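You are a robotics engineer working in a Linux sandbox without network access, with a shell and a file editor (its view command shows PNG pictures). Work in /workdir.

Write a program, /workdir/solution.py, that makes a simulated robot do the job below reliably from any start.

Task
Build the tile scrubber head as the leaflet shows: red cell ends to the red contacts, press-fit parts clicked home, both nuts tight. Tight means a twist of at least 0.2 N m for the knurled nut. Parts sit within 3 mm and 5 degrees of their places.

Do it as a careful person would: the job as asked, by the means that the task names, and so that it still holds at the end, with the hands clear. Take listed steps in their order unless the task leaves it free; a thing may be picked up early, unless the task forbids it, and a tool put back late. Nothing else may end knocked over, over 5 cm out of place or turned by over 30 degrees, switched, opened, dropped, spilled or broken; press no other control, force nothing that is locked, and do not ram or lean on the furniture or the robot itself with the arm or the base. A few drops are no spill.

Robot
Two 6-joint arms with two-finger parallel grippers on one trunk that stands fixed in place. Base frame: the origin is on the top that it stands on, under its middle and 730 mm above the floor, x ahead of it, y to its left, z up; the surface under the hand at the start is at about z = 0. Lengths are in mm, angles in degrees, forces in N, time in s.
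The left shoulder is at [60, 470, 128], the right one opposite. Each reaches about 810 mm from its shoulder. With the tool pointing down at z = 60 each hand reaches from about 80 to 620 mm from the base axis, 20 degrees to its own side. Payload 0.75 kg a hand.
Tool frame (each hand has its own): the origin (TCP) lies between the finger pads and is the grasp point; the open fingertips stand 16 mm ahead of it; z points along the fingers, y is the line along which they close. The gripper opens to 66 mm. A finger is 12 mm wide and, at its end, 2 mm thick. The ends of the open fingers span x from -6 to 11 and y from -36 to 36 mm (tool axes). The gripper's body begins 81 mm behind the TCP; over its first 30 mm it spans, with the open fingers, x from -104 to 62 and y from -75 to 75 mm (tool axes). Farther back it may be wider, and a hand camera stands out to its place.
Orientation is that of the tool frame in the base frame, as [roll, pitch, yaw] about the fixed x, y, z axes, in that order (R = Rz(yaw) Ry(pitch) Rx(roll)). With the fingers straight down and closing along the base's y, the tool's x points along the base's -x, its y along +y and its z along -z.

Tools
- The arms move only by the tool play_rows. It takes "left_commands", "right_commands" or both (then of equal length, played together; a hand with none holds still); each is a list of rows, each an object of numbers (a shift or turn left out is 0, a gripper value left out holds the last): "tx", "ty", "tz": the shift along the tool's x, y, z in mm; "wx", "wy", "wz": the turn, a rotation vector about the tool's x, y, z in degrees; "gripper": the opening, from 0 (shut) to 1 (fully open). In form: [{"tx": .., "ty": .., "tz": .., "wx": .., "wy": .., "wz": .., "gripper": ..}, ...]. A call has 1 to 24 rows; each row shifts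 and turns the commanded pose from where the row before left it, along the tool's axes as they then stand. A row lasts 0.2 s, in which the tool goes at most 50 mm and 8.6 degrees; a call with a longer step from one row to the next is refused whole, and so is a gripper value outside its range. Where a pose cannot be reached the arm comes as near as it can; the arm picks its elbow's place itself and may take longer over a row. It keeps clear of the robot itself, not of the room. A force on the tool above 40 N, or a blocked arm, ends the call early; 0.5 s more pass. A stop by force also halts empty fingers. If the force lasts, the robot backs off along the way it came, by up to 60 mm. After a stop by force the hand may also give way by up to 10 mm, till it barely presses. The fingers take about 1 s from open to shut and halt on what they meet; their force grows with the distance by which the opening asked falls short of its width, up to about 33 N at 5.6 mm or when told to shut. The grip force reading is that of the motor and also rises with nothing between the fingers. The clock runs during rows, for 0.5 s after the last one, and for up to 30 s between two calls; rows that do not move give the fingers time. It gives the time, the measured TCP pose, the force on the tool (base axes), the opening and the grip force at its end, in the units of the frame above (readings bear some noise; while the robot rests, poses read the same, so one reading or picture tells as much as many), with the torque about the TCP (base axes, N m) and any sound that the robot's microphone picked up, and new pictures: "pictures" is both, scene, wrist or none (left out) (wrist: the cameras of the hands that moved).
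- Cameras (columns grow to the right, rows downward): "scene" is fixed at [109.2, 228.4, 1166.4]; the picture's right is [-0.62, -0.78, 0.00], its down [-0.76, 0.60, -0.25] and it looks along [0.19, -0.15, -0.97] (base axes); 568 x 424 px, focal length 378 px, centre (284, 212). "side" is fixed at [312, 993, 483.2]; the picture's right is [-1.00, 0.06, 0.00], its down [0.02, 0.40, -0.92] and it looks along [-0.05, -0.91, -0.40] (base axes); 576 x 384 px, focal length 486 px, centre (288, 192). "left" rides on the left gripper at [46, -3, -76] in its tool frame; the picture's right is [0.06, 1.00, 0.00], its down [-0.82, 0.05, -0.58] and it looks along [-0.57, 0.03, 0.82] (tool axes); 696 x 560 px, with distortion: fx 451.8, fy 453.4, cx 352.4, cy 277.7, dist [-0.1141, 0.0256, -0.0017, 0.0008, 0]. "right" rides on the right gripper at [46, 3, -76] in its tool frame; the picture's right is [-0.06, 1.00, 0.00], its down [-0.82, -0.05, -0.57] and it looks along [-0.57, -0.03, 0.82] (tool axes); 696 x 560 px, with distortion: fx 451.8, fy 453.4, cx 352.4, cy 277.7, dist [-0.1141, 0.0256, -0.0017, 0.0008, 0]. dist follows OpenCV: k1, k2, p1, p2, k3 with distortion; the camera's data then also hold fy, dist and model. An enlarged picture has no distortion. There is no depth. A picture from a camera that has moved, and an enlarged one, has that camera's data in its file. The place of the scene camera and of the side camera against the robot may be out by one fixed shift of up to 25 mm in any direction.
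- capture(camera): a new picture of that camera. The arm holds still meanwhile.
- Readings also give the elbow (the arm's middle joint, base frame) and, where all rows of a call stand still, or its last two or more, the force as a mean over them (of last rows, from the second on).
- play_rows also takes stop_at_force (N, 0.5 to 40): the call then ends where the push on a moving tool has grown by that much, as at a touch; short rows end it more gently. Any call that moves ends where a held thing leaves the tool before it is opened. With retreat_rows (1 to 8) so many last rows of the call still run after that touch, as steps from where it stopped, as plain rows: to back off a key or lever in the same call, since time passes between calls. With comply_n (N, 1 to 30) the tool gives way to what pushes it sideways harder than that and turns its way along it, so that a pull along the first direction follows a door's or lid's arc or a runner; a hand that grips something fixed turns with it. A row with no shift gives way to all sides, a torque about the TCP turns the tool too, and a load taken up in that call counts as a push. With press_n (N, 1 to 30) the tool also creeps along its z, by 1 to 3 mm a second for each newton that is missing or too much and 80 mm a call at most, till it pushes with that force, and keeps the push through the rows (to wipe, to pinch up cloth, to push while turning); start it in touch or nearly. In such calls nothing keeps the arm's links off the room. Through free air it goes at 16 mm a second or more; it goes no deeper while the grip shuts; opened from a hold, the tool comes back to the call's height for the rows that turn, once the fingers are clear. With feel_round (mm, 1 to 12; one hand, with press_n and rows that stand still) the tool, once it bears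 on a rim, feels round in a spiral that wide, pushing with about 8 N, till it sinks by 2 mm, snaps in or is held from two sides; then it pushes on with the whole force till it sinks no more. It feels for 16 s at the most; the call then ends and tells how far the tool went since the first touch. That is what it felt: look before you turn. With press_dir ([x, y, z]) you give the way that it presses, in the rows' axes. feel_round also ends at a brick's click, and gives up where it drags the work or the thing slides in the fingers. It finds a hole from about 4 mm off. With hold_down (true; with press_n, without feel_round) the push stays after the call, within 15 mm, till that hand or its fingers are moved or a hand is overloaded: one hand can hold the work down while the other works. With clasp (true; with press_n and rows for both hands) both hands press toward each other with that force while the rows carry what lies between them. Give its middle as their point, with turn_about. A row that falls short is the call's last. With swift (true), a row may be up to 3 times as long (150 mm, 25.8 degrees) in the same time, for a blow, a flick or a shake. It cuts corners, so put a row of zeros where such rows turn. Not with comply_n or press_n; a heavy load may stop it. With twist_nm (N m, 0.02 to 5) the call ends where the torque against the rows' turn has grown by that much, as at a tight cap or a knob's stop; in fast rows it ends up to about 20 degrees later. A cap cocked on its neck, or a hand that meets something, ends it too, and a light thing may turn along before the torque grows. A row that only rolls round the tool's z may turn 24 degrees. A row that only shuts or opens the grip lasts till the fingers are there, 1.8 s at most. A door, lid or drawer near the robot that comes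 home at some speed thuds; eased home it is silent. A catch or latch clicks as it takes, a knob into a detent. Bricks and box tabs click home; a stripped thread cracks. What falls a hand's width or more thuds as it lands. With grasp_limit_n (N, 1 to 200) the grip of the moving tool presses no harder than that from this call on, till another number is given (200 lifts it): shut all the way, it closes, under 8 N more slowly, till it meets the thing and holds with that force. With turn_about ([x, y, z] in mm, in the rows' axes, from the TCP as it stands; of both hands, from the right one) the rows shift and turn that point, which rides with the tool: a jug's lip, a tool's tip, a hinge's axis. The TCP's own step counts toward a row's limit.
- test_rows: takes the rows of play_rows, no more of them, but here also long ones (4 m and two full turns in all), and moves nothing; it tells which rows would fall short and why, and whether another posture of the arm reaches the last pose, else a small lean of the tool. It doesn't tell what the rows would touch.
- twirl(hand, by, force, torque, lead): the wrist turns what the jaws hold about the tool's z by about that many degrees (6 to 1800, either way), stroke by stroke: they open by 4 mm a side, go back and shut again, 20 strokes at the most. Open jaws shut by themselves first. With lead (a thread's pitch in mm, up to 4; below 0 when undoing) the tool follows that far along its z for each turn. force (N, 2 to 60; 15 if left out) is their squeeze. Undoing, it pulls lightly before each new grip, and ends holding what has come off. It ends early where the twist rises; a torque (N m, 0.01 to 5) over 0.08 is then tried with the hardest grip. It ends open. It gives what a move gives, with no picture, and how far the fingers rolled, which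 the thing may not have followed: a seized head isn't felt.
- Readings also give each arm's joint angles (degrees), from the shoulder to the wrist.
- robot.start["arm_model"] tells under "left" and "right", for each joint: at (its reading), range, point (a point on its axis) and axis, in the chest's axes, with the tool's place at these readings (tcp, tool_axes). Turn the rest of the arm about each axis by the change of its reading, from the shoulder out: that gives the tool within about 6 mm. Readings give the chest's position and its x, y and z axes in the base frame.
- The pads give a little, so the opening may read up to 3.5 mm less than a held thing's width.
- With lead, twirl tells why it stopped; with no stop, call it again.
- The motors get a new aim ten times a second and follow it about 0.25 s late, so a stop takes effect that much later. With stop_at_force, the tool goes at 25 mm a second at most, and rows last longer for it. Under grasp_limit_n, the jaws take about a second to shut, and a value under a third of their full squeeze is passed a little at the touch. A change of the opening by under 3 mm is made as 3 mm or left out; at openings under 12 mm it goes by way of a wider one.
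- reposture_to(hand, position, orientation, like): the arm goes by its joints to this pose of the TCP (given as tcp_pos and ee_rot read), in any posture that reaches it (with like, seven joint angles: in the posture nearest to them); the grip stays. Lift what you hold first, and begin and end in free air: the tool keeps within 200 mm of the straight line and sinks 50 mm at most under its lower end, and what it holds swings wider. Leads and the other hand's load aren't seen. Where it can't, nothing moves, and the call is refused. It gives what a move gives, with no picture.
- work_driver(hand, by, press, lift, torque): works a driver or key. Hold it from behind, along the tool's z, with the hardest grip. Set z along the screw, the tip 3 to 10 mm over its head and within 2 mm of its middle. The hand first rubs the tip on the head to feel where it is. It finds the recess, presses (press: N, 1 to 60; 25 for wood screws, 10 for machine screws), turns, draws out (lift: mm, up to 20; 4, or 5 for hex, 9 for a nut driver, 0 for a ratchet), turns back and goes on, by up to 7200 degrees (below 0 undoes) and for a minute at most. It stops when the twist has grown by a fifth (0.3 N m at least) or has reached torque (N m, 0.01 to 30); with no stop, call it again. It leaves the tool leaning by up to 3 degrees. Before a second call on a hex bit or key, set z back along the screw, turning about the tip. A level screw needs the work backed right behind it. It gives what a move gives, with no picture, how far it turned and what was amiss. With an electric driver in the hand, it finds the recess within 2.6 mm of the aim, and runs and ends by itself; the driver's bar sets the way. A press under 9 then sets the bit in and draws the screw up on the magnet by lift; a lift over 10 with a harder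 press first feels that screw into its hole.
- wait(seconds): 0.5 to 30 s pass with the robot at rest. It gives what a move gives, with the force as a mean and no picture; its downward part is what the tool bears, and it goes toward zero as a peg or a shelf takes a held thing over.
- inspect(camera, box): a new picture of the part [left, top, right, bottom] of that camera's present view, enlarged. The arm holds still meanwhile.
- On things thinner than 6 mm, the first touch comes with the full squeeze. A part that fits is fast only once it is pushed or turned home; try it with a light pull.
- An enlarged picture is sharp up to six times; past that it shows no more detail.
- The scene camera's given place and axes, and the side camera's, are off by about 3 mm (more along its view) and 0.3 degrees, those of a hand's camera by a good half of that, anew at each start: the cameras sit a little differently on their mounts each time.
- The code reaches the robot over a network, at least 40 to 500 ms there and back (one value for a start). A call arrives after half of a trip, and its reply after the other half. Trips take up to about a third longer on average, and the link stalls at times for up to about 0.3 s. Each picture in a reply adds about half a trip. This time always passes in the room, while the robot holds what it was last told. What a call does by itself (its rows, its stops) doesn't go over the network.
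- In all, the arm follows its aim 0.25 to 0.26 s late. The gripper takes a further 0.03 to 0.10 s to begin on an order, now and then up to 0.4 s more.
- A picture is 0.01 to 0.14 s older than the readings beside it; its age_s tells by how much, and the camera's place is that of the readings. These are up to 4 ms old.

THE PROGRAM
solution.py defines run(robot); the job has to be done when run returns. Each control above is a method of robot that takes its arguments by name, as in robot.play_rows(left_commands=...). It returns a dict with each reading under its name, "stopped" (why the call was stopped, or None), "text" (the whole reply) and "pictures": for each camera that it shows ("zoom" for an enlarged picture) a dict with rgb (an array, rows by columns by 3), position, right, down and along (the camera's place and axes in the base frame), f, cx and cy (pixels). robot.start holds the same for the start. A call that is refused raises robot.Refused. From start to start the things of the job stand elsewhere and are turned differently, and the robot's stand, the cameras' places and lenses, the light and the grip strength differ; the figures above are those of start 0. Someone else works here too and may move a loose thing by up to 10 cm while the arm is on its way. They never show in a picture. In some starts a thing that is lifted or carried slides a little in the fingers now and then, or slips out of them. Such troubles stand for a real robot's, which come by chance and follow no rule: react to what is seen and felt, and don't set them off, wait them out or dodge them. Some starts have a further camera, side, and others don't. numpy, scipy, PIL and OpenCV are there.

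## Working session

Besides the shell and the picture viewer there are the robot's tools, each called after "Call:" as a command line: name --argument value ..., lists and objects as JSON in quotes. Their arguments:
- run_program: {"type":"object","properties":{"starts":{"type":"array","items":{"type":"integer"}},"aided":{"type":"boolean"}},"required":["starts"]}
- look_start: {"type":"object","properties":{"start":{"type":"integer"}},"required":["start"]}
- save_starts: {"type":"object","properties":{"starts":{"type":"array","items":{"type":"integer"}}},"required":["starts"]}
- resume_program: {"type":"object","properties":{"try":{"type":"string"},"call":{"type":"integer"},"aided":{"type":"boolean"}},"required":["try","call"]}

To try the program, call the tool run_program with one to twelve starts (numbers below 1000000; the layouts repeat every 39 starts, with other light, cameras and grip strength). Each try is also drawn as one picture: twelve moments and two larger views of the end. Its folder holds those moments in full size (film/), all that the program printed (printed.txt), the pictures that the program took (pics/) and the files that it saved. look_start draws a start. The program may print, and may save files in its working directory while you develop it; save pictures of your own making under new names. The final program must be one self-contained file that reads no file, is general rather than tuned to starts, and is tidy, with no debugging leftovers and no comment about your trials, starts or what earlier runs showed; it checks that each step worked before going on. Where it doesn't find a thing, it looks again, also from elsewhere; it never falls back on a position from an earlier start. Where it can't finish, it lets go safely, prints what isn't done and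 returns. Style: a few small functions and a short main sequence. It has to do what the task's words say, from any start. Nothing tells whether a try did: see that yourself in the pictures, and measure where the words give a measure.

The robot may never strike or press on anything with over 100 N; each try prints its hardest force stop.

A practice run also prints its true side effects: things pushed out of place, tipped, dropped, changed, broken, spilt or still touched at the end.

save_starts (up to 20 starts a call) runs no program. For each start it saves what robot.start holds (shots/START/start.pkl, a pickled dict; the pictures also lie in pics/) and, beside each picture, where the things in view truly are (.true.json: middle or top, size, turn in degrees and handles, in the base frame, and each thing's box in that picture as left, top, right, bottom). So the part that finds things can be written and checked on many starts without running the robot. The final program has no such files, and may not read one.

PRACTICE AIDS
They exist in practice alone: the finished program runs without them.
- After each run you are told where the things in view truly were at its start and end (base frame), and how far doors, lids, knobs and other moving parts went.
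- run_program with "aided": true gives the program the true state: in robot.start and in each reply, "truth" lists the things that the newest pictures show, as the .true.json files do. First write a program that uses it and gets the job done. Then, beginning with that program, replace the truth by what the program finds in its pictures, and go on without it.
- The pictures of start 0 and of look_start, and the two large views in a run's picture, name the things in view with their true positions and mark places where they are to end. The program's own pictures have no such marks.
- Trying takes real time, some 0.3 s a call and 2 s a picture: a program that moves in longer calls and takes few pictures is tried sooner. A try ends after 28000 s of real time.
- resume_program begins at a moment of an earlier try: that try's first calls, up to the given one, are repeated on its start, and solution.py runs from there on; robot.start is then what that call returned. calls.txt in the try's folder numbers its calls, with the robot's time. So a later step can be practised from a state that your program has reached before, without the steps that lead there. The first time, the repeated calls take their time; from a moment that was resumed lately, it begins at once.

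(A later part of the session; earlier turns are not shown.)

```bash
cd /workdir; cat src/g_plan.py; cat src/d_parts.py
```

```text
# ---------------------------------------------------------------- choosing grips

Grips = collections.namedtuple("Grips", "poses widths costs")  # poses of the tool in the part's frame
REGRIP = 7.0
SLANTS = np.array([frame((PAD, 0, TIP - 5 - 0.1 * abs(roll)), rx(roll) @ rz(spin)) @ frame((-PAD, 0, 5 - TIP))
                   for roll in range(-20, 21, 10) for spin in range(-20, 21, 10)])


class Ground:
    """The terrain that a hand has to clear, with a tight and a roomy margin."""

    def __init__(self, terrain):
        self.tight, self.roomy = terrain.grown(2), terrain.grown(6)


@functools.cache
def grips_of(kind):
    """All ways to hold a part by its handles; the cost grows as the pads' hold gets shorter."""
    found = []
    for handle in kind.handles:
        anchors = np.linspace(handle.low + 3.5, handle.high - 3, 2 + (handle.high - handle.low > 12))
        fingers = FINGER_POINTS + np.outer(np.sign(FINGER_POINTS[:, 1]), (0, handle.width / 2 + 1.5, 0))
        for pitch, anchor, depth in itertools.product(np.arange(-180, 180, 7.5), anchors, (2.2, 6)):
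            tool = frame(anchor * UP, ry(180 + pitch)) @ frame((-PAD, 0, depth - TIP))
            x, _, z = apply(inv(tool), np.outer(np.arange(handle.low + 0.25, handle.high, 0.5), UP)).T
            hold = 0.5 * np.sum((z < TIP) & (z > -TIP) & (np.abs(x - PAD) < 5 + 0.18 * (TIP - z)))
            tool = handle.pose @ tool
            if hold > 3.5 and kind.rough.depth_of(apply(tool, fingers)).max() < -0.6:
                shallow = depth < 3 and abs(math.sin(math.radians(pitch))) > 0.3
                found.append((tool, handle.width, handle.cost + 5 * max(0, 1 - hold / 12) ** 2 + shallow))
    return Grips(*map(np.array, zip(*found)))


def slanted(grips):
    """Each grip with each of the slants, for a part that lies where no square grip reaches it."""
    poses = (grips.poses[:, None] @ SLANTS).reshape(-1, 4, 4)
    amiss = norm(norm(SLANTS[:, :3, :3] - np.eye(3)))
    return Grips(poses, np.repeat(grips.widths, len(SLANTS)), (grips.costs[:, None] + 12 * amiss).ravel())


def posture_costs(arm, tools):
    """How awkward each tool pose is for the arm; infinite outside its joints' ranges."""
    joints = arm.solve(tools)
    crowding = np.maximum(0, 1 - np.minimum(joints - LOWEST, HIGHEST - joints) / 15)
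    skyward = np.maximum(0, tools[..., 2, :3] @ arm.mount[:3, 2] + 0.6)
    costs = 2 * (crowding ** 2).sum(axis=-1) + (joints[..., 3] / 50) ** 2 + 3 * skyward + (tools[..., 2, 1] / 0.3) ** 2
    return np.where((crowding < 1).all(axis=-1), costs, np.inf)


def grip_costs(arm, kind, placings, grips, ground, seat=None, slack=0.0):
    """For each placing (they differ in yaw and place only) and each grip: the least cost, and the spin that has it."""
    local = kind.spins[:, None] @ grips.poses
    first, widths = placings[0] @ local, np.broadcast_to(grips.widths, local.shape[:2])
    usable = (first[..., 2, 2] < -0.46) & (np.abs(first[..., 2, 1]) < 0.36)
    own = Terrain([(kind.rough, placings[0])]).grown(2)
    usable[usable] = np.minimum(headroom(own, first[usable], FINGER_POINTS, widths[usable] + 12),
                                headroom(own, first[usable], BODY_POINTS)) > 0.7 - slack
    tools = placings[:, None] @ local[usable]
    tilts = np.degrees(np.arccos(np.minimum(-tools[..., 2, 2], 1)))
    costs = (posture_costs(arm, tools) + posture_costs(arm, frame(UP * (seat.depth + 14 if seat else 30)) @ tools)) / 2 + (tilts / 30) ** 2
    if seat:
        costs += (tilts / 30) ** 2 + (np.maximum(0, tilts - (5 if kind is NUT else 25)) / 8) ** 2
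    reached = np.isfinite(costs)
    tools, openings = tools[reached], np.broadcast_to(widths[usable] + (5 if seat else 10), costs.shape)[reached]
    height = np.minimum(headroom(ground.tight, tools, FINGER_POINTS, openings), headroom(ground.roomy, tools, BODY_POINTS))
    cramped = headroom(ground.roomy, tools, FINGER_POINTS, openings) < np.minimum(height - 1, 2)
    costs[reached] += np.where(height > 0.7 - slack, 1.5 * cramped + 0.8 * np.maximum(0, 2.5 - height), np.inf)
    table = np.full((len(placings), *usable.shape), np.inf)
    table[:, usable] = costs
    return table.min(axis=1), table.argmin(axis=1)


class Route:
    """The cheapest way for a part to its seat: straight there, or by setting it down and taking it anew."""

    def __init__(self, seat, grounds, spot):
        self.seat, self.kind, self.grounds, self.spot = seat, seat.kind, grounds, spot
        self.grips = grips_of(self.kind)
        self.final = {arm: self.costs(arm, seat.pose[None], seat=seat)[0][0] for arm in grounds}

    def costs(self, arm, placings, grips=None, **options):
        return grip_costs(arm, self.kind, placings, grips or self.grips, self.grounds[arm], **options)

    def stages(self):
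        """For each of the part's rests, its placings at the free spot."""
        stages = [posed(self.kind, self.spot, self.kind.headings(rest, 30)) for rest in self.kind.rests]
        for placings in stages:
            placings[:, 2, 3] += self.spot[2] - apply(placings[0], self.kind.corners)[:, 2].min()
        return stages

    def onward(self):
        """The cost that remains with each grip of each arm, and from each placing at the free spot."""
        tables = {arm: np.vstack([self.costs(arm, placings)[0] for placings in self.stages]) for arm in self.grounds}
        held = self.final
        for _ in range(3):
            lying = REGRIP + np.min([tables[arm] + self.grips.costs + held[arm] for arm in tables], axis=(0, 2))
            held = {arm: np.minimum(self.final[arm], (tables[arm] + lying[:, None]).min(axis=0)) for arm in tables}
        return held, lying

    def pick(self, pose, favourite=None, loyalty=3.0):
        """Cost, arm, tool pose and width of the best grip on a part at this pose; of a favourite (arm, tool pose), the arm counts so much."""
        def best(grips, remaining, slack=0.0):
            options = []
            for arm in self.grounds:
                (costs,), (spins,) = self.costs(arm, pose[None], grips, slack=slack)
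                tools = pose @ self.kind.spins[spins] @ grips.poses
                total = costs + grips.costs + np.repeat(remaining[arm], len(costs) // len(remaining[arm]))
                if favourite:
                    total += loyalty * (arm is not favourite[0]) + np.minimum(norm(norm(tools[:, :3, :3] - favourite[1][:3, :3])), 1)
                options.append((total.min(), arm, tools[total.argmin()], grips.widths[total.argmin()]))
            return min(options, key=lambda option: option[0])

        choice = best(self.grips, self.final)
        if choice[0] > REGRIP + 5:
            choice = best(self.grips, self.onward[0])
        return choice if np.isfinite(choice[0]) else best(slanted(self.grips), self.onward[0], 1.0)

    def place(self, arm):
        """Where the part in this hand goes next, and whether that is its seat."""
        grip = Grips(inv(arm.hold)[None], np.array([arm.width + 1]), None)
        (cost,), (spin,) = self.costs(arm, self.seat.pose[None], grip, seat=self.seat, slack=4.0)
        if cost[0] > REGRIP + 4:
            costs, spins = (np.concatenate(column)[:, 0] for column in zip(*(self.costs(arm, p, grip, slack=2.5) for p in self.stages)))
            costs = costs + self.onward[1]
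            if costs.min() < cost[0]:
                return np.vstack(self.stages)[costs.argmin()] @ self.kind.spins[spins[costs.argmin()]], False
        if not np.isfinite(cost[0]):
            raise Setback("there is no way to set the part down as it is held")
        return self.seat.pose @ self.kind.spins[spin[0]], True
# ---------------------------------------------------------------- the parts, in the housing's frame
# The world's origin is the middle of the housing's underside, on the board's top.

TABLE, DECK = -17.0, 27.2
RIM, BOSS = DECK + 31.45, DECK + 15.1
SOLE, SHAFT_TOP, THREAD = RIM + 0.4, BOSS + 50, 6.0
IDLER_PINS, DRIVE_PINS, STUDS = [(0, 18), (0, -18)], [(0, 60), (0, -60)], [(-56, 0), (56, 0)]
CRADLES, WELL, FUSE_SOCKET, MODULE_SOCKET = [(-43, 55), (-43, -55)], (26.9, 18), (44, 78.05), (44, -55)


def box(*spans):
    return list(itertools.product(*spans))


def housing_shape():
    shape, inside = Shape(2.5), rectangle((137.8, 231.9))
    shape.outline(inside, RIM).outline(inside, DECK).ring(14.1, DECK, WELL)
    shape.solid(box((-69, 69), (-116, 116), (0, DECK))).solid(np.vstack([circle(13, x, (29.5, 0), 12)[:, ::-1] for x in (73, 107.5)]))
    for k in (-1, 1):
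        shape.line([k * 72.8, -110, RIM], [k * 72.8, 110, RIM]).line([-64, k * 119.8, RIM], [64, k * 119.8, RIM])
        shape.solid(box((k * 68.9, k * 72.8), (-119.8, 119.8), (0, RIM)))
        shape.solid(box((-72.8, 72.8), (k * 115.95, k * 119.8), (0, RIM)))
    for at in IDLER_PINS + DRIVE_PINS:
        shape.turned([(6.26, DECK, 1), (6.26, BOSS, 1), (2.88, BOSS, 1), (2.88, BOSS + 11.8, 0), (1.84, BOSS + 13, 1)], at)
    for at in STUDS:
        shape.turned([(6.95, DECK, 1), (6.95, RIM + 0.4, 1), (3.1, RIM + 0.4, 1), (3.1, RIM + 16.1, 0), (2, RIM + 17.3, 1)], at)
    for x, y in CRADLES:
        shape.block((10.55, 50.9), DECK, DECK + 2.4, (x, y), foot=0)
        for k in (-1, 1):
            shape.block((15.6, 3.75), DECK, DECK + 16.6, (x, y + k * 35.2))
            for across in (-10.9, 10.9):
                shape.block((2.7, 5.5), DECK, DECK + 12.95, (x + across, y + k * 24))
    for at, outer, inner in ((FUSE_SOCKET, (17.75, 23.7), (10.4, 16.75)), (MODULE_SOCKET, (25.7, 37.7), (18.45, 30.8))):
        shape.block(outer, DECK, DECK + 9.25, at).outline(rectangle(inner, at), DECK + 9.25)
    return shape


def plug_shape(body, foot):
    sole = rectangle(np.subtract(foot, 3.6))
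    shape = Shape(1.0).block(body, 10, 26).block(foot, 1.8, 9.99).outline(sole, 0, 0.5)
    return shape.solid(np.vstack([np.c_[sole, np.zeros(4)], np.c_[rectangle(foot), np.full(4, 1.8)]]))


def gear_shapes(teeth, root, tip, z0, z1, hub, bore=0.0, mouth=0.0):
    """The shape with its teeth, a rough one with a smooth rim, and one with only the edges that stay as it spins."""
    middle = (root + tip) / 2
    rough = Shape(1.5).turned([(middle, z0, 1), (middle, z1, 1)])
    shapes = Shape(1.0).gear(teeth, root, tip, z0, z1), rough, Shape(1.5).solid(rough.solids[0])
    for shape in shapes:
        shape.turned(hub)
        if bore:
            shape.ring(bore, max(z1, hub[-1][1]) + 0.01).ring(mouth, -0.01)
    return shapes


def ring_shape():
    shape = Shape(2.5).ring(54.4, 0).ring(54.4, 8.5, weight=0.5).ring(20.55, 8.51).ring(20.55, 0)
    shape.ring(31.9, 29, weight=0.4).ring(53.9, 29, weight=0.4)
    return shape.hoop(20.55, 54.4, 0, 8.5).hoop(32.2, 53.6, 8.5, 28.8)


def plate_shape():
    shape = Shape(2.5).block((146, 240), 0, 4, foot=0.3).block((26.4, 5.9), 4, 23, foot=0.7)
    for at in DRIVE_PINS:
        shape.turned([(11.9, 4, 0.5), (11.9, 6.6, 1)], at).ring(7.15, 6.61, at)
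    for at in STUDS:
        shape.ring(4.1, 4.01, at)
    return shape


def attitudes(most_tilt, step, spins):
    """Rotations that cover all directions of an axis up to a tilt, with these spins about the axis."""
    found = []
    for tilt in np.arange(0, most_tilt + 1, step):
        count = max(1, round(360 / step * math.sin(math.radians(tilt))))
        found += [rz(360 * k / count) @ ry(tilt) @ rz(spin) for k in range(count) for spin in spins]
    return np.array(found)


# A stretch, from low to high along the z of its pose in the part, that fingers can hold from both sides of its y.
Handle = collections.namedtuple("Handle", "width low high cost pose", defaults=(0, np.eye(4)))
CROSSWISE, ENDWISE = frame(rotation=rz(90)), frame(13 * UP, rx(90) @ ry(90))


class Kind:
    """A sort of part. Its rests are the (tilt, spin) in which it can lie on a flat top, the likeliest first."""

    def __init__(self, name, shapes, colours, handles, rests, teeth=0, boxy=False):
        self.name, self.colours, self.handles, self.teeth, self.boxy = name, colours, handles, teeth, boxy
        self.shape, self.rough, self.core = shapes if teeth else [shapes] * 3
        points = np.vstack([self.shape.edges[:, :3], *self.shape.solids])
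        self.corners = points[ConvexHull(points, qhull_options="C-0.05").vertices]
        self.middle = np.array([0, 0, points[:, 2].max() / 2])
        self.radius = norm(points - self.middle).max()
        self.skin = np.vstack([self.corners, self.rough.edges[::2, :3]])
        self.spins = np.array([frame(rotation=rz(spin)) for spin in range(0, 360, 180 if boxy else 15)])
        self.rests = [ry(tilt) @ rz(spin) for tilt, spin in rests]
        self.attitudes = attitudes(135 if rests[0] == LIES else 180 if len(rests) > 1 else 45, 22.5 if boxy else 15, np.arange(8) * 22.5 if boxy else [0])

    def headings(self, rest, step):
        """All the ways, step degrees apart, in which the part can point while it lies in this rest."""
        span = 360 if abs(rest[2, 2]) < 0.99 else 180 if self.boxy else 1
        return np.array([rz(yaw) @ rest for yaw in np.arange(0, span, step)])

    def flipped(self, pose, width=0.0):
        """The pose, turned end for end about the handle that is nearest to this width."""
        handle = min(self.handles, key=lambda handle: abs(handle.width - width))
        return pose @ handle.pose @ frame((handle.low + handle.high) * UP, rx(180)) @ inv(handle.pose)


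STANDS, LIES, HEADS = (0, 0), (90, 0), (180, 0)
HOUSING = housing_shape()
FUSE = Kind("fuse", plug_shape((19.8, 13.8), (15.8, 9.5)), dict(yellow=1),
            [Handle(14, 10, 26), Handle(20, 10, 26, 0.8, CROSSWISE), Handle(26, -6, 6, 2, ENDWISE)], [STANDS, (90, 90), LIES, HEADS], boxy=True)
MODULE = Kind("control module", plug_shape((33.8, 21.8), (29.7, 17.6)), dict(green=1),
              [Handle(22, 10, 26), Handle(34, 10, 26, 0.8, CROSSWISE), Handle(26, -6, 6, 2, ENDWISE)], [STANDS, (90, 90), LIES, HEADS], boxy=True)
MOTOR = Kind("motor", Shape(1.0).turned([(11.9, 0, 0.5), (14, 2, 0.5), (14, 31.1, 1), (13.7, 31.1, 0), (13.7, 32.9, 0.5),
                                         (13.4, 33.9, 0.5), (2, 33.9, 0.5), (2, 45, 1)]),
             dict(dark=1, grey=1, white=1, table=0, board=-0.7, teal=-0.5), [Handle(28, 2, 32)], [STANDS, LIES])
CELL = Kind("cell", Shape(1.0).turned([(8.15, 0, 0.5), (9, 1, 0.5), (9, 52.9, 1), (9, 64.4, 0.5), (8.15, 65.4, 0.5)]),
            dict(blue=1, red=1), [Handle(18, 26.2, 39.2)], [LIES])
RED_END = np.array(box((-3, 0, 3), (-3, 0, 3), (56, 59, 62)))
IDLER = Kind("idler gear", gear_shapes(24, 17.1, 19.3, 0, 7.2, [(8.05, 7.2, 0.5), (8.05, 14.9, 1)], 3.28, 4.24), dict(white=1, grey=0.6, dark=0.3),
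             [Handle(16, 7.2, 14.9), Handle(35, 0, 7.2, 0.8)], [STANDS, LIES, HEADS], teeth=24)
PINION = Kind("pinion", gear_shapes(12, 8.15, 9.95, 0, 8.3, [(6.45, 8.3, 0.5), (6.45, 16.1, 1)], 2.3, 3), dict(yellow=1),
              [Handle(16.6, 0, 8.3), Handle(12.9, 8.3, 16.1, 2)], [STANDS, LIES, HEADS], teeth=12)
DRIVE = Kind("drive gear", gear_shapes(32, 23.25, 25.33, 0, 7, [(6.17, 7, 0.5), (6.17, 48.1, 0.7), (4.3, 50.1, 0.7)]), dict(orange=1),
             [Handle(12.3, 7, 48)], [STANDS, (114, 0)], teeth=32)
PLATE = Kind("sole plate", plate_shape(), dict(grey=1), [Handle(6, 4, 23)], [STANDS], boxy=True)
BUSHES = Shape().turned([(14, 0, 0), (14, 7, 0)], DRIVE_PINS[0]).turned([(14, 0, 0), (14, 7, 0)], DRIVE_PINS[1])
BUSHES.solid(box((-15, 15), (-5, 5), (0, 24)))
NUT = Kind("knurled nut", gear_shapes(20, 12.7, 13.45, 4.1, 14.1, [(7.6, 0, 1), (7.6, 4.1, 0.5)], 3.3, 4.4), dict(yellow=1),
           [Handle(25.8, 4.1, 14)], [STANDS, LIES, HEADS], teeth=20)
DISC = Kind("driving disc", Shape(2.5).turned([(54.3, 0, 0.5), (54.3, 5, 1), (19.6, 5, 0.7), (19.6, 16, 1)]).ring(6.75, 16.01),
            dict(dark=1), [Handle(39.5, 5, 16)], [STANDS])
RING = Kind("brush ring", ring_shape(), dict(white=1, yellow=1, grey=1, dark=0), [Handle(22, 8.5, 29, 0, frame((0, y, 0))) for y in (-42.9, 42.9)], [STANDS])
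LOCK = Kind("brush lock", Shape(1.5).turned([(26, 0, 1), (26, 1.8, 1), (10.5, 1.8, 0.5), (10.5, 14.2, 0.5), (9.25, 16, 0.5)]),
            dict(red=1), [Handle(21, 1.8, 14.2)], [STANDS, HEADS])


class Seat:
    """A part's pose in the assembly, its way in from the mouth, the play there, how high it may seem when home, and whether it clicks."""

    def __init__(self, kind, pose, depth, play=1.2, slack=3, clicks=False):
        self.kind, self.pose, self.depth, self.play, self.slack, self.clicks = kind, pose, depth, play, slack, clicks
        self.part, self.tries = None, 0


def seats_of(kind, places, z, mouth, rotation=np.eye(3), **fit):
    return [Seat(kind, frame((*place, z), rotation), mouth - z, **fit) for place in places]


def leaflet_steps(red_sides):
    """All seats in the leaflet's order; red_sides tells for each cell holder on which side (y) its red contact is."""
    cells = [Seat(CELL, frame((x, y - 32.7 * end, DECK + 11.6), rx(-90 * end)), 14.2, clicks=True) for (x, y), end in zip(CRADLES, red_sides)]
    return [*seats_of(FUSE, [FUSE_SOCKET], DECK, DECK + 9.25, rz(90), clicks=True),
            *seats_of(MODULE, [MODULE_SOCKET], DECK, DECK + 9.25, rz(90), clicks=True),
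            *seats_of(MOTOR, [WELL], DECK - 20, DECK),
            *cells,
            *seats_of(IDLER, IDLER_PINS, BOSS, BOSS + 13),
            *seats_of(PINION, [WELL], BOSS, DECK + 25, play=0.8, clicks=True),
            *seats_of(DRIVE, DRIVE_PINS, BOSS, BOSS + 13),
            *seats_of(PLATE, [(0, 0)], SOLE, SHAFT_TOP, play=1.8, slack=6),
            *seats_of(NUT, STUDS, SOLE + 4 + THREAD, RIM + 17.3),
            *seats_of(DISC, DRIVE_PINS, SOLE + 6.6, SHAFT_TOP),
            *seats_of(RING, DRIVE_PINS, SOLE + 11.6, SOLE + 22.6, play=0.9, slack=5.5),
            *seats_of(LOCK, DRIVE_PINS, SOLE + 22.6, SHAFT_TOP, clicks=True)]
```

```bash
cd /workdir; cat dev/hooks.py; cat dev/fake.py | head -120; cat dev/build.py
```

```text
# ======== development hooks
import pickle,time,traceback
np.set_printoptions(precision=1,suppress=True,linewidth=200)
WALL=[];CALLS=[];EVENTS=[];LINES=[];NOW=[0.0];BENCH=[None];SCENES=[]
def say(*a): LINES.append('%4d %6.1f '%(len(CALLS),NOW[0])+' '.join(str(x) for x in a))
class Rec:
    def __init__(s,r): s.r=r;s.start=r.start;s.Refused=r.Refused
    def __getattr__(s,name):
        def call(**k):
            try: r=getattr(s.r,name)(**k)
            except s.Refused as e: say('REFUSED',name,str(e)[:300]);raise
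            NOW[0]=r.get('time',NOW[0]);WALL.append(time.time())
            rec={a:b for a,b in r.items() if a!='pictures'};rec['pictures']={c:{a:b for a,b in p.items() if a!='rgb'} for c,p in (r.get('pictures') or {}).items()}
            CALLS.append((name,k,rec))
            if r.get('stopped'): say('STOPPED',r['stopped'][:90])
            if 'out of reach' in r['text']: say('REACH')
            if r.get('heard'): say('HEARD',r['heard'])
            return r
        return call
def wrap(owner,name,after=None,before=None):
    f=owner[name] if isinstance(owner,dict) else getattr(owner,name)
    def g(*a,**k):
        c=before(*a,**k) if before else None
        try: r=f(*a,**k)
        except Exception as e:
            if not getattr(e,'said',0):
                say('SETBACK in',name,str(e)[:90]);e.said=1
                if not isinstance(e,Setback): say('ERROR',traceback.format_exc()[-900:])
            raise
        if after: after(r,c,*a,**k)
        return r
    if isinstance(owner,dict): owner[name]=g
    else: setattr(owner,name,g)
G=globals();LASTFIT=[None];LASTVIEW=[None]
def ev(tag,arm,view,items,**k):
    EVENTS.append(dict(tag=tag,call=view.call,hand=arm.hand,pose=view.pose.copy(),tool=arm.tool(),width=arm.width,board=view.board,items=[(n,p.copy()) for n,p in items],
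      fitted=[(p.kind.name,p.pose.copy()) for p in BENCH[0].fitted],errors=arm.errors.copy(),spread=arm.spread.copy(),joints=arm.joints,origin=arm.origin,**k))
def _hv(v,c,b,a): v.call=len(CALLS);LASTVIEW[0]=v
wrap(Bench,'hand_view',_hv)
def _sv(v,c,b,points):
    cv2.imwrite('scene_%d.png'%len(CALLS),v.rgb[:,:,::-1]);SCENES.append(dict(call=len(CALLS),f=v.focal[0],cx=v.centre[0]+.5,cy=v.centre[1]+.5,pose=v.pose.copy(),board=v.board))
wrap(Bench,'scene_view',_sv)
wrap(Arm,'learn',lambda r,c,a,fit,*x:LASTFIT.__setitem__(0,fit))
def _reg(r,c,b,a,v,w=None): say('  register',r,'s%.2f e%.0f'%(LASTFIT[0].score,LASTFIT[0].evidence) if r else '',gap(c,a.tool()));ev('register',a,v,[],ok=r,prior=c,load=a.load and (a.load.kind.name,a.tool()@a.hold))
wrap(Bench,'register',_reg,lambda b,a,v,w=None:a.tool())
FITS=[];REFS=[]
for n in ('track','recognise'): wrap(G,n,lambda r,c,*a,**k:FITS.append(r))
wrap(G,'polish',lambda r,c,*a,**k:REFS.append(r))
REF=[];wrap(G,'refine',lambda r,c,*a,**k:(REF.append(r),REF.__delitem__(slice(0,-4))))
def _watch(r,c,b,a):
    f=max(REF[-3:],key=lambda f:f.evidence);say('  watch s%.2f e%.0f'%(f.score,f.evidence),gap(c,a.tool()@a.hold));SCENES[-1].update(prior=c,fit=f.pose,tool=a.tool())
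wrap(Bench,'watch',_watch,lambda b,a:a.tool()@a.hold)
def _sight(r,c,b,a,p,thorough):
    f=max(FITS,key=lambda f:f.merit+(f.score>SEEN));say('  sight',p.kind.name,r,'T' if thorough else '','m%.2f s%.2f'%(f.merit,f.score),'tilt %.0f'%tilt_of(p.pose),p.middle,'moved',p.middle-apply(c[0],p.kind.middle),'turned %.0f'%(tilt_of(p.pose)-tilt_of(c[0])),'arm',gap(c[1],a.tool()))
    ev('sight',a,LASTVIEW[0],[(p.kind.name,p.pose)],ok=r,prior=c[0],thorough=thorough,loose=[(q.kind.name,q.pose.copy()) for q in b.loose if q is not p])
wrap(Bench,'sight',_sight,lambda b,a,p,thorough:(p.pose.copy(),a.tool(),FITS.clear()))
def _hold(f,c,a,v,*x):
    P=a.tool()@a.hold;say('  hold s%.2f e%.0f'%(f.score,f.evidence),'slid',gap(c,a.hold),'at',P[:3,3],'ax',P[:2,2]*57.3,'F',np.array(a.reply.get(a.hand+'_contact_force')),'w%.1f'%a.width)
    ev('hold',a,v,[(a.load.kind.name,P)],prior=a.tool()@c,score=f.score)
wrap(G,'check_hold',_hold,lambda a,*x:a.hold.copy())
wrap(G,'check_way_round',lambda r,c,a,v:len(a.load.kind.rests)>1 and say('  flipped e%.0f'%REFS[-1].evidence,'FLIP' if c[:3,2]@a.hold[:3,2]<0 else ''),lambda a,v:a.hold.copy())
wrap(G,'approach',lambda r,c,b,p,route:say(' grip',r[0].hand,'w%.0f tooltilt %.0f'%(r[2],180-tilt_of(r[1])),'q',r[0].solve(r[1]).round()))
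wrap(Route,'place',lambda r,c,route,a:say(' place','SEAT' if r[1] else 'STAGE tilt %.0f'%tilt_of(r[0]),'tooltilt %.0f'%(180-tilt_of(r[0]@inv(a.hold))),'q',a.solve(r[0]@inv(a.hold)).round()))
wrap(Arm,'stroke',lambda r,c,a,goal,point=(0,0,TIP),*x,**k:say('  stroke from',c,'to',apply(a.tool()-goal,point),gap(goal,a.tool())[3:]),lambda a,goal,point=(0,0,TIP),*x,**k:apply(a.tool()-goal,point))
wrap(Arm,'dip',lambda r,c,a,depth,push,*x:say('  dip %.1f push %d'%(depth,push),'went',a.tool()[:3,3]-c),lambda a,*x:a.tool()[:3,3])
wrap(Arm,'let_go',lambda r,c,a,o,rise:say('  let go',o and round(o),'w%.1f'%a.width))
wrap(Arm,'roll',lambda r,c,a,j,o,angle,*x,**k:say('  roll %.0f'%angle,np.array(x),'aim',apply(a.tool(j),(0,0,TIP)),'J6 %.1f'%a.joints[5],'tip',apply(a.tool(),(0,0,TIP)),'w%.1f'%a.width,'M',a.reply.get(a.hand+'_moment'),'F',a.reply.get(a.hand+'_contact_force'),a.reply.get(a.hand+'_finger_force')))
wrap(G,'wiggle',lambda r,c,*x:say('  wiggle'))
wrap(G,'line_up',lambda r,c,*x:say(' lined up h %.1f'%r))
wrap(G,'measure',lambda r,c,*x:say('  off',r))
wrap(Arm,'set_fingers',lambda r,c,a,o:say('  fingers %.0f -> %.1f'%(o,a.width),'tip',apply(a.tool(),(PAD,0,TIP))))
def _seen(p,c,b,a,seat,*x):
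    f=max(REFS,key=lambda f:f.evidence);say('  SEEN' if p else '  UNSEEN','s%.2f e%.0f'%(f.score,f.evidence),gap(seat.pose,matched(seat.kind,f.pose,seat.pose)));ev('seated',a,LASTVIEW[0],[(seat.kind.name,f.pose)],seat=seat.pose)
wrap(G,'seen_at',_seen,lambda *a:REFS.clear())
wrap(G,'fit_part',None,lambda b,seat:say('PART',b.seats.index(seat),seat.kind.name,'cpu %.0f'%time.process_time()))
def _survey(r,c,b):
    say('survey origin',b.origin,'missing',[k.name for g in KIN for k in b.missing(g)],'inside',[p.kind.name for p in b.loose if p.in_housing],'scene moved',c is not None and gap(np.eye(4),c@inv(b.scene_pose)))
    SCENES[-1].update(pose=b.scene_pose,loose=[(p.kind.name,p.pose.copy()) for p in b.loose],fitted=[(p.kind.name,p.pose.copy()) for p in b.fitted])
wrap(Bench,'survey',_survey,lambda b:b.scene_pose)
wrap(Bench,'overlook',lambda r,c,b,p,d:say('overlook',p,d,r.hand))
for n in ('pick','set_down','put_back','recover','enter','press_home','insert','bring','screw_down','tighten','sight_nut','lift','withdraw'): wrap(G,n)
wrap(Bench,'calibrate');wrap(Bench,'find')
def _init(r,c,b,robot): BENCH[0]=b
wrap(Bench,'__init__',_init)
_persist=persist;START=[None]
def dump():
    open('trace.txt','w').write('\n'.join(LINES)+'\n')
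def persist(bench,step,*d,**k):
    if step is fit_part and PLAN.get(START[0]) is not None and bench.seats.index(d[0]) not in PLAN[START[0]]: return True
    ok=_persist(bench,step,*d,tries=TRIES);dump()
    if not ok: say('GAVE UP')
    if not ok and step is fit_part and KEEP_GOING and bench.seats.index(d[0]) not in (8,9,10):
        return _persist(bench,lambda b:recover(b,False),tries=2)
    return ok
_run=run
def run(robot):
    key=np.r_[robot.start['left_tcp_pos'],robot.start['right_tcp_pos'],robot.start['pictures']['scene']['position']]
    START[0]=next((s for s,k in KEYS.items() if norm(key-k)<.3),None)
    try: _run(Rec(robot))
    except Exception: say(traceback.format_exc());print(traceback.format_exc()[-600:])
    finally:
        say('END cpu %.0f wall %.0f'%(time.process_time(),WALL[-1]-WALL[0]),[a.lags.round(2).tolist() for a in BENCH[0].arms]);dump()
        pickle.dump(dict(wall=WALL,calls=CALLS,events=EVENTS,scenes=SCENES,truth=robot.start.get('truth'),mounts={a.hand:a.mount for a in BENCH[0].arms}),open('log.pkl','wb'))
exec(open('/workdir/dev/lib.py').read());exec(open('/workdir/src/z_main.py').read())
class Fake:
    def __init__(s,start):
        s.start=start;s.T={h:rpose(start,h) for h in SIDE};s.w={h:66. for h in SIDE};s.t=0;s.n=0;s.catch=10;s.snap=0;s.worst=99;s.turned=0
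    def reply(s):
        r=dict(stopped=None,text='twist',heard='snap' if s.snap else None,pictures={h:None for h in SIDE},time=s.t);s.n+=1;s.t+=.8
        for h in SIDE:
            r[h+'_tcp_pos']=s.T[h][:3,3];r[h+'_ee_rot']=Rotation.from_matrix(s.T[h][:3,:3]).as_euler('xyz',degrees=True);r[h+'_gripper_width']=s.w[h]
            r[h+'_contact_force']=r[h+'_mean force']=r[h+'_moment']=[0,0,0]
        return r
    def play_rows(s,**k):
        for h in SIDE:
            assert len(k.get(h+'_commands',[]))<=24
            for r in k.get(h+'_commands',[]):
                t=np.array([r.get(a,0) for a in ('tx','ty','tz')]);w=np.array([r.get(a,0) for a in ('wx','wy','wz')])
                assert norm(t)<=50 and norm(w)<=(8.6 if norm(t) or norm(w[:2]) else 24)
                s.T[h]=s.T[h]@frame(t,turn(w));s.t+=.2
                if 'twist_nm' in k:
                    s.turned+=w[2]
                    if s.turned>2500: return dict(s.reply(),stopped='the torque grew')
                if 'gripper' in r: s.w[h]=66*r['gripper'] or s.catch
                q=inverse(h,s.T[h]);e=forward(h,q)
                if norm(gap(e[0],s.T[h]))>.01 or (q<LOWEST-8).any() or (q>HIGHEST+6).any(): print('   RANGE',h,q)
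                if e[1][2][1]-B.origin[1]<-560 if B.origin is not None else 0: print('   ELBOW',e[1][2])
        return s.reply()
    def reposture_to(s,hand,position,orientation,like): s.T[hand]=frame(position,Rotation.from_euler('xyz',orientation,degrees=True).as_matrix());return s.reply()
    def twirl(s,**k): return s.reply()
LAGS=LAGS*0;SPRING=SPRING*1e3
KINDS={k.name:k for g in KIN for k in g}
def survey(b):
    b.use(None)
    d=pickle.load(open(f'/workdir/tmp/survey{S}.pkl','rb'));b.origin=d[-1];b.leaflet=LEAFLET,d.pop(0)
    for a in b.arms: a.origin=b.origin
    if not b.seats: b.loose=[Part(KINDS[n],p) for n,p in d[:-1]];b.seats=leaflet_steps([-1,-1])
class V:
    screens=[]
    def commonest_tone(s,p): return 0
Bench.survey=survey;Bench.hand_view=lambda b,a:(a.picture(),V())[1];Bench.register=lambda b,a,v,w=None:True
Bench.sight=lambda b,a,p,thorough:(a.picture(),True)[1];Bench.spot_parts=lambda *a:None;Bench.find=lambda *a:None;Bench.watch=lambda *a:None
def check_hold(arm,view,doubt,screens=()): return Fit(arm.tool()@arm.hold,1)
def check_way_round(arm,view): pass
def seen_at(b,a,seat,heights):
    a.picture();return Part(seat.kind,shifted(seat.pose,-min(THREAD,b.robot.turned/360)*UP*(seat.kind is NUT)))
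_ins=insert
def insert(b,*a): b.robot.turned=0;return _ins(b,*a)
_ph=press_home
def press_home(b,a,seat,*x): a.sounds+='snap'*seat.clicks;return _ph(b,a,seat,*x)
_ap=approach
def approach(b,p,r):
    a,t,w=_ap(b,p,r);b.robot.catch=w-1
    h=inv(p.pose)@t
    print('  pick %s tilt %.0f at %s: %s w%.0f tooltilt %.0f inhand %.0f q'%(p.kind.name,tilt_of(p.pose),p.middle.round(),a.hand,w,180-tilt_of(t),180-tilt_of(h)),a.solve(t).round(),'cost %.1f'%r.pick(p.pose)[0]);return a,t,w
_pl=Route.place
def place(r,a):
    p,f=_pl(r,a);t=p@inv(a.hold);print('     ->','seat' if f else 'stage tilt %.0f'%tilt_of(p),'tooltilt %.0f'%(180-tilt_of(t)),a.solve(t).round(),'t=%.0f cpu %.0f'%(a.robot.t,time.process_time()-T0));return p,f
Route.place=place
for S in map(int,sys.argv[1:]):
    print('START',S);T0=time.process_time()
    L=pickle.load(open(f'/workdir/runs/010_start{S}/log.pkl','rb'));R=Fake(L['start']);B=Bench(R)
    B.survey()
    for a in B.arms: B.calibrate(a)
    for seat in B.seats:
        try:
            fit_part(B,seat)
            if S in (0,1):
                p=seat.pose[:3,3]+seat.depth*UP;a=B.overlook(p,190);print('   outlook %s %.0f tilt %.0f'%(seat.kind.name,norm(apply(a.tool()@a.mount,190*UP)-p),180-tilt_of(a.tool()@a.mount)))
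            if seat.kind is NUT: print('   nut',B.busy.hand,'tilt %.0f'%(180-tilt_of(B.busy.tool(astride(B.busy,seat,0,0)))),'t=%.0f'%R.t)
        except (Setback,ValueError) as e:
            print('  SETBACK',seat.kind.name,e)
            for a in B.arms: a.load=None
    for p in OUTLOOKS:
        a=B.overlook(p,280);d=norm(apply(a.tool()@a.mount,280*UP)-p)
        if d>5: print('  outlook off',p,d)
    print(' end t=%.0f calls %d cpu %.0f'%(R.t,R.n,time.process_time()-T0))
"""build.py [final] | build.py "{start:[seat indices]}" [extra.py]"""
import glob,sys,pickle,numpy as np
parts=[open(f).read().strip('\n') for f in sorted(glob.glob('/workdir/src/[a-z]_*.py'))]
s='\n\n\n'.join(parts)+'\n'
if sys.argv[1]!='final':
    keys={}
    for f in glob.glob('/workdir/shots/*/start.pkl'):
        r=pickle.load(open(f,'rb'));keys[int(f.split('/')[-2])]=[float(x) for x in np.r_[r['left_tcp_pos'],r['right_tcp_pos'],r['pictures']['scene']['position']]]
    plan=eval(sys.argv[1])
    s+='\nKEYS=%r\nPLAN=%r\nKEEP_GOING=%r;TRIES=%d\n'%({k:v for k,v in keys.items() if k in plan},plan,bool(plan),3 if plan else 6)+open('/workdir/dev/hooks.py').read()
    for f in sys.argv[2:]: s+='\n'+open(f).read()
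compile(s,'solution.py','exec');open('/workdir/solution.py','w').write(s);print(len(s.splitlines()),'lines')
```

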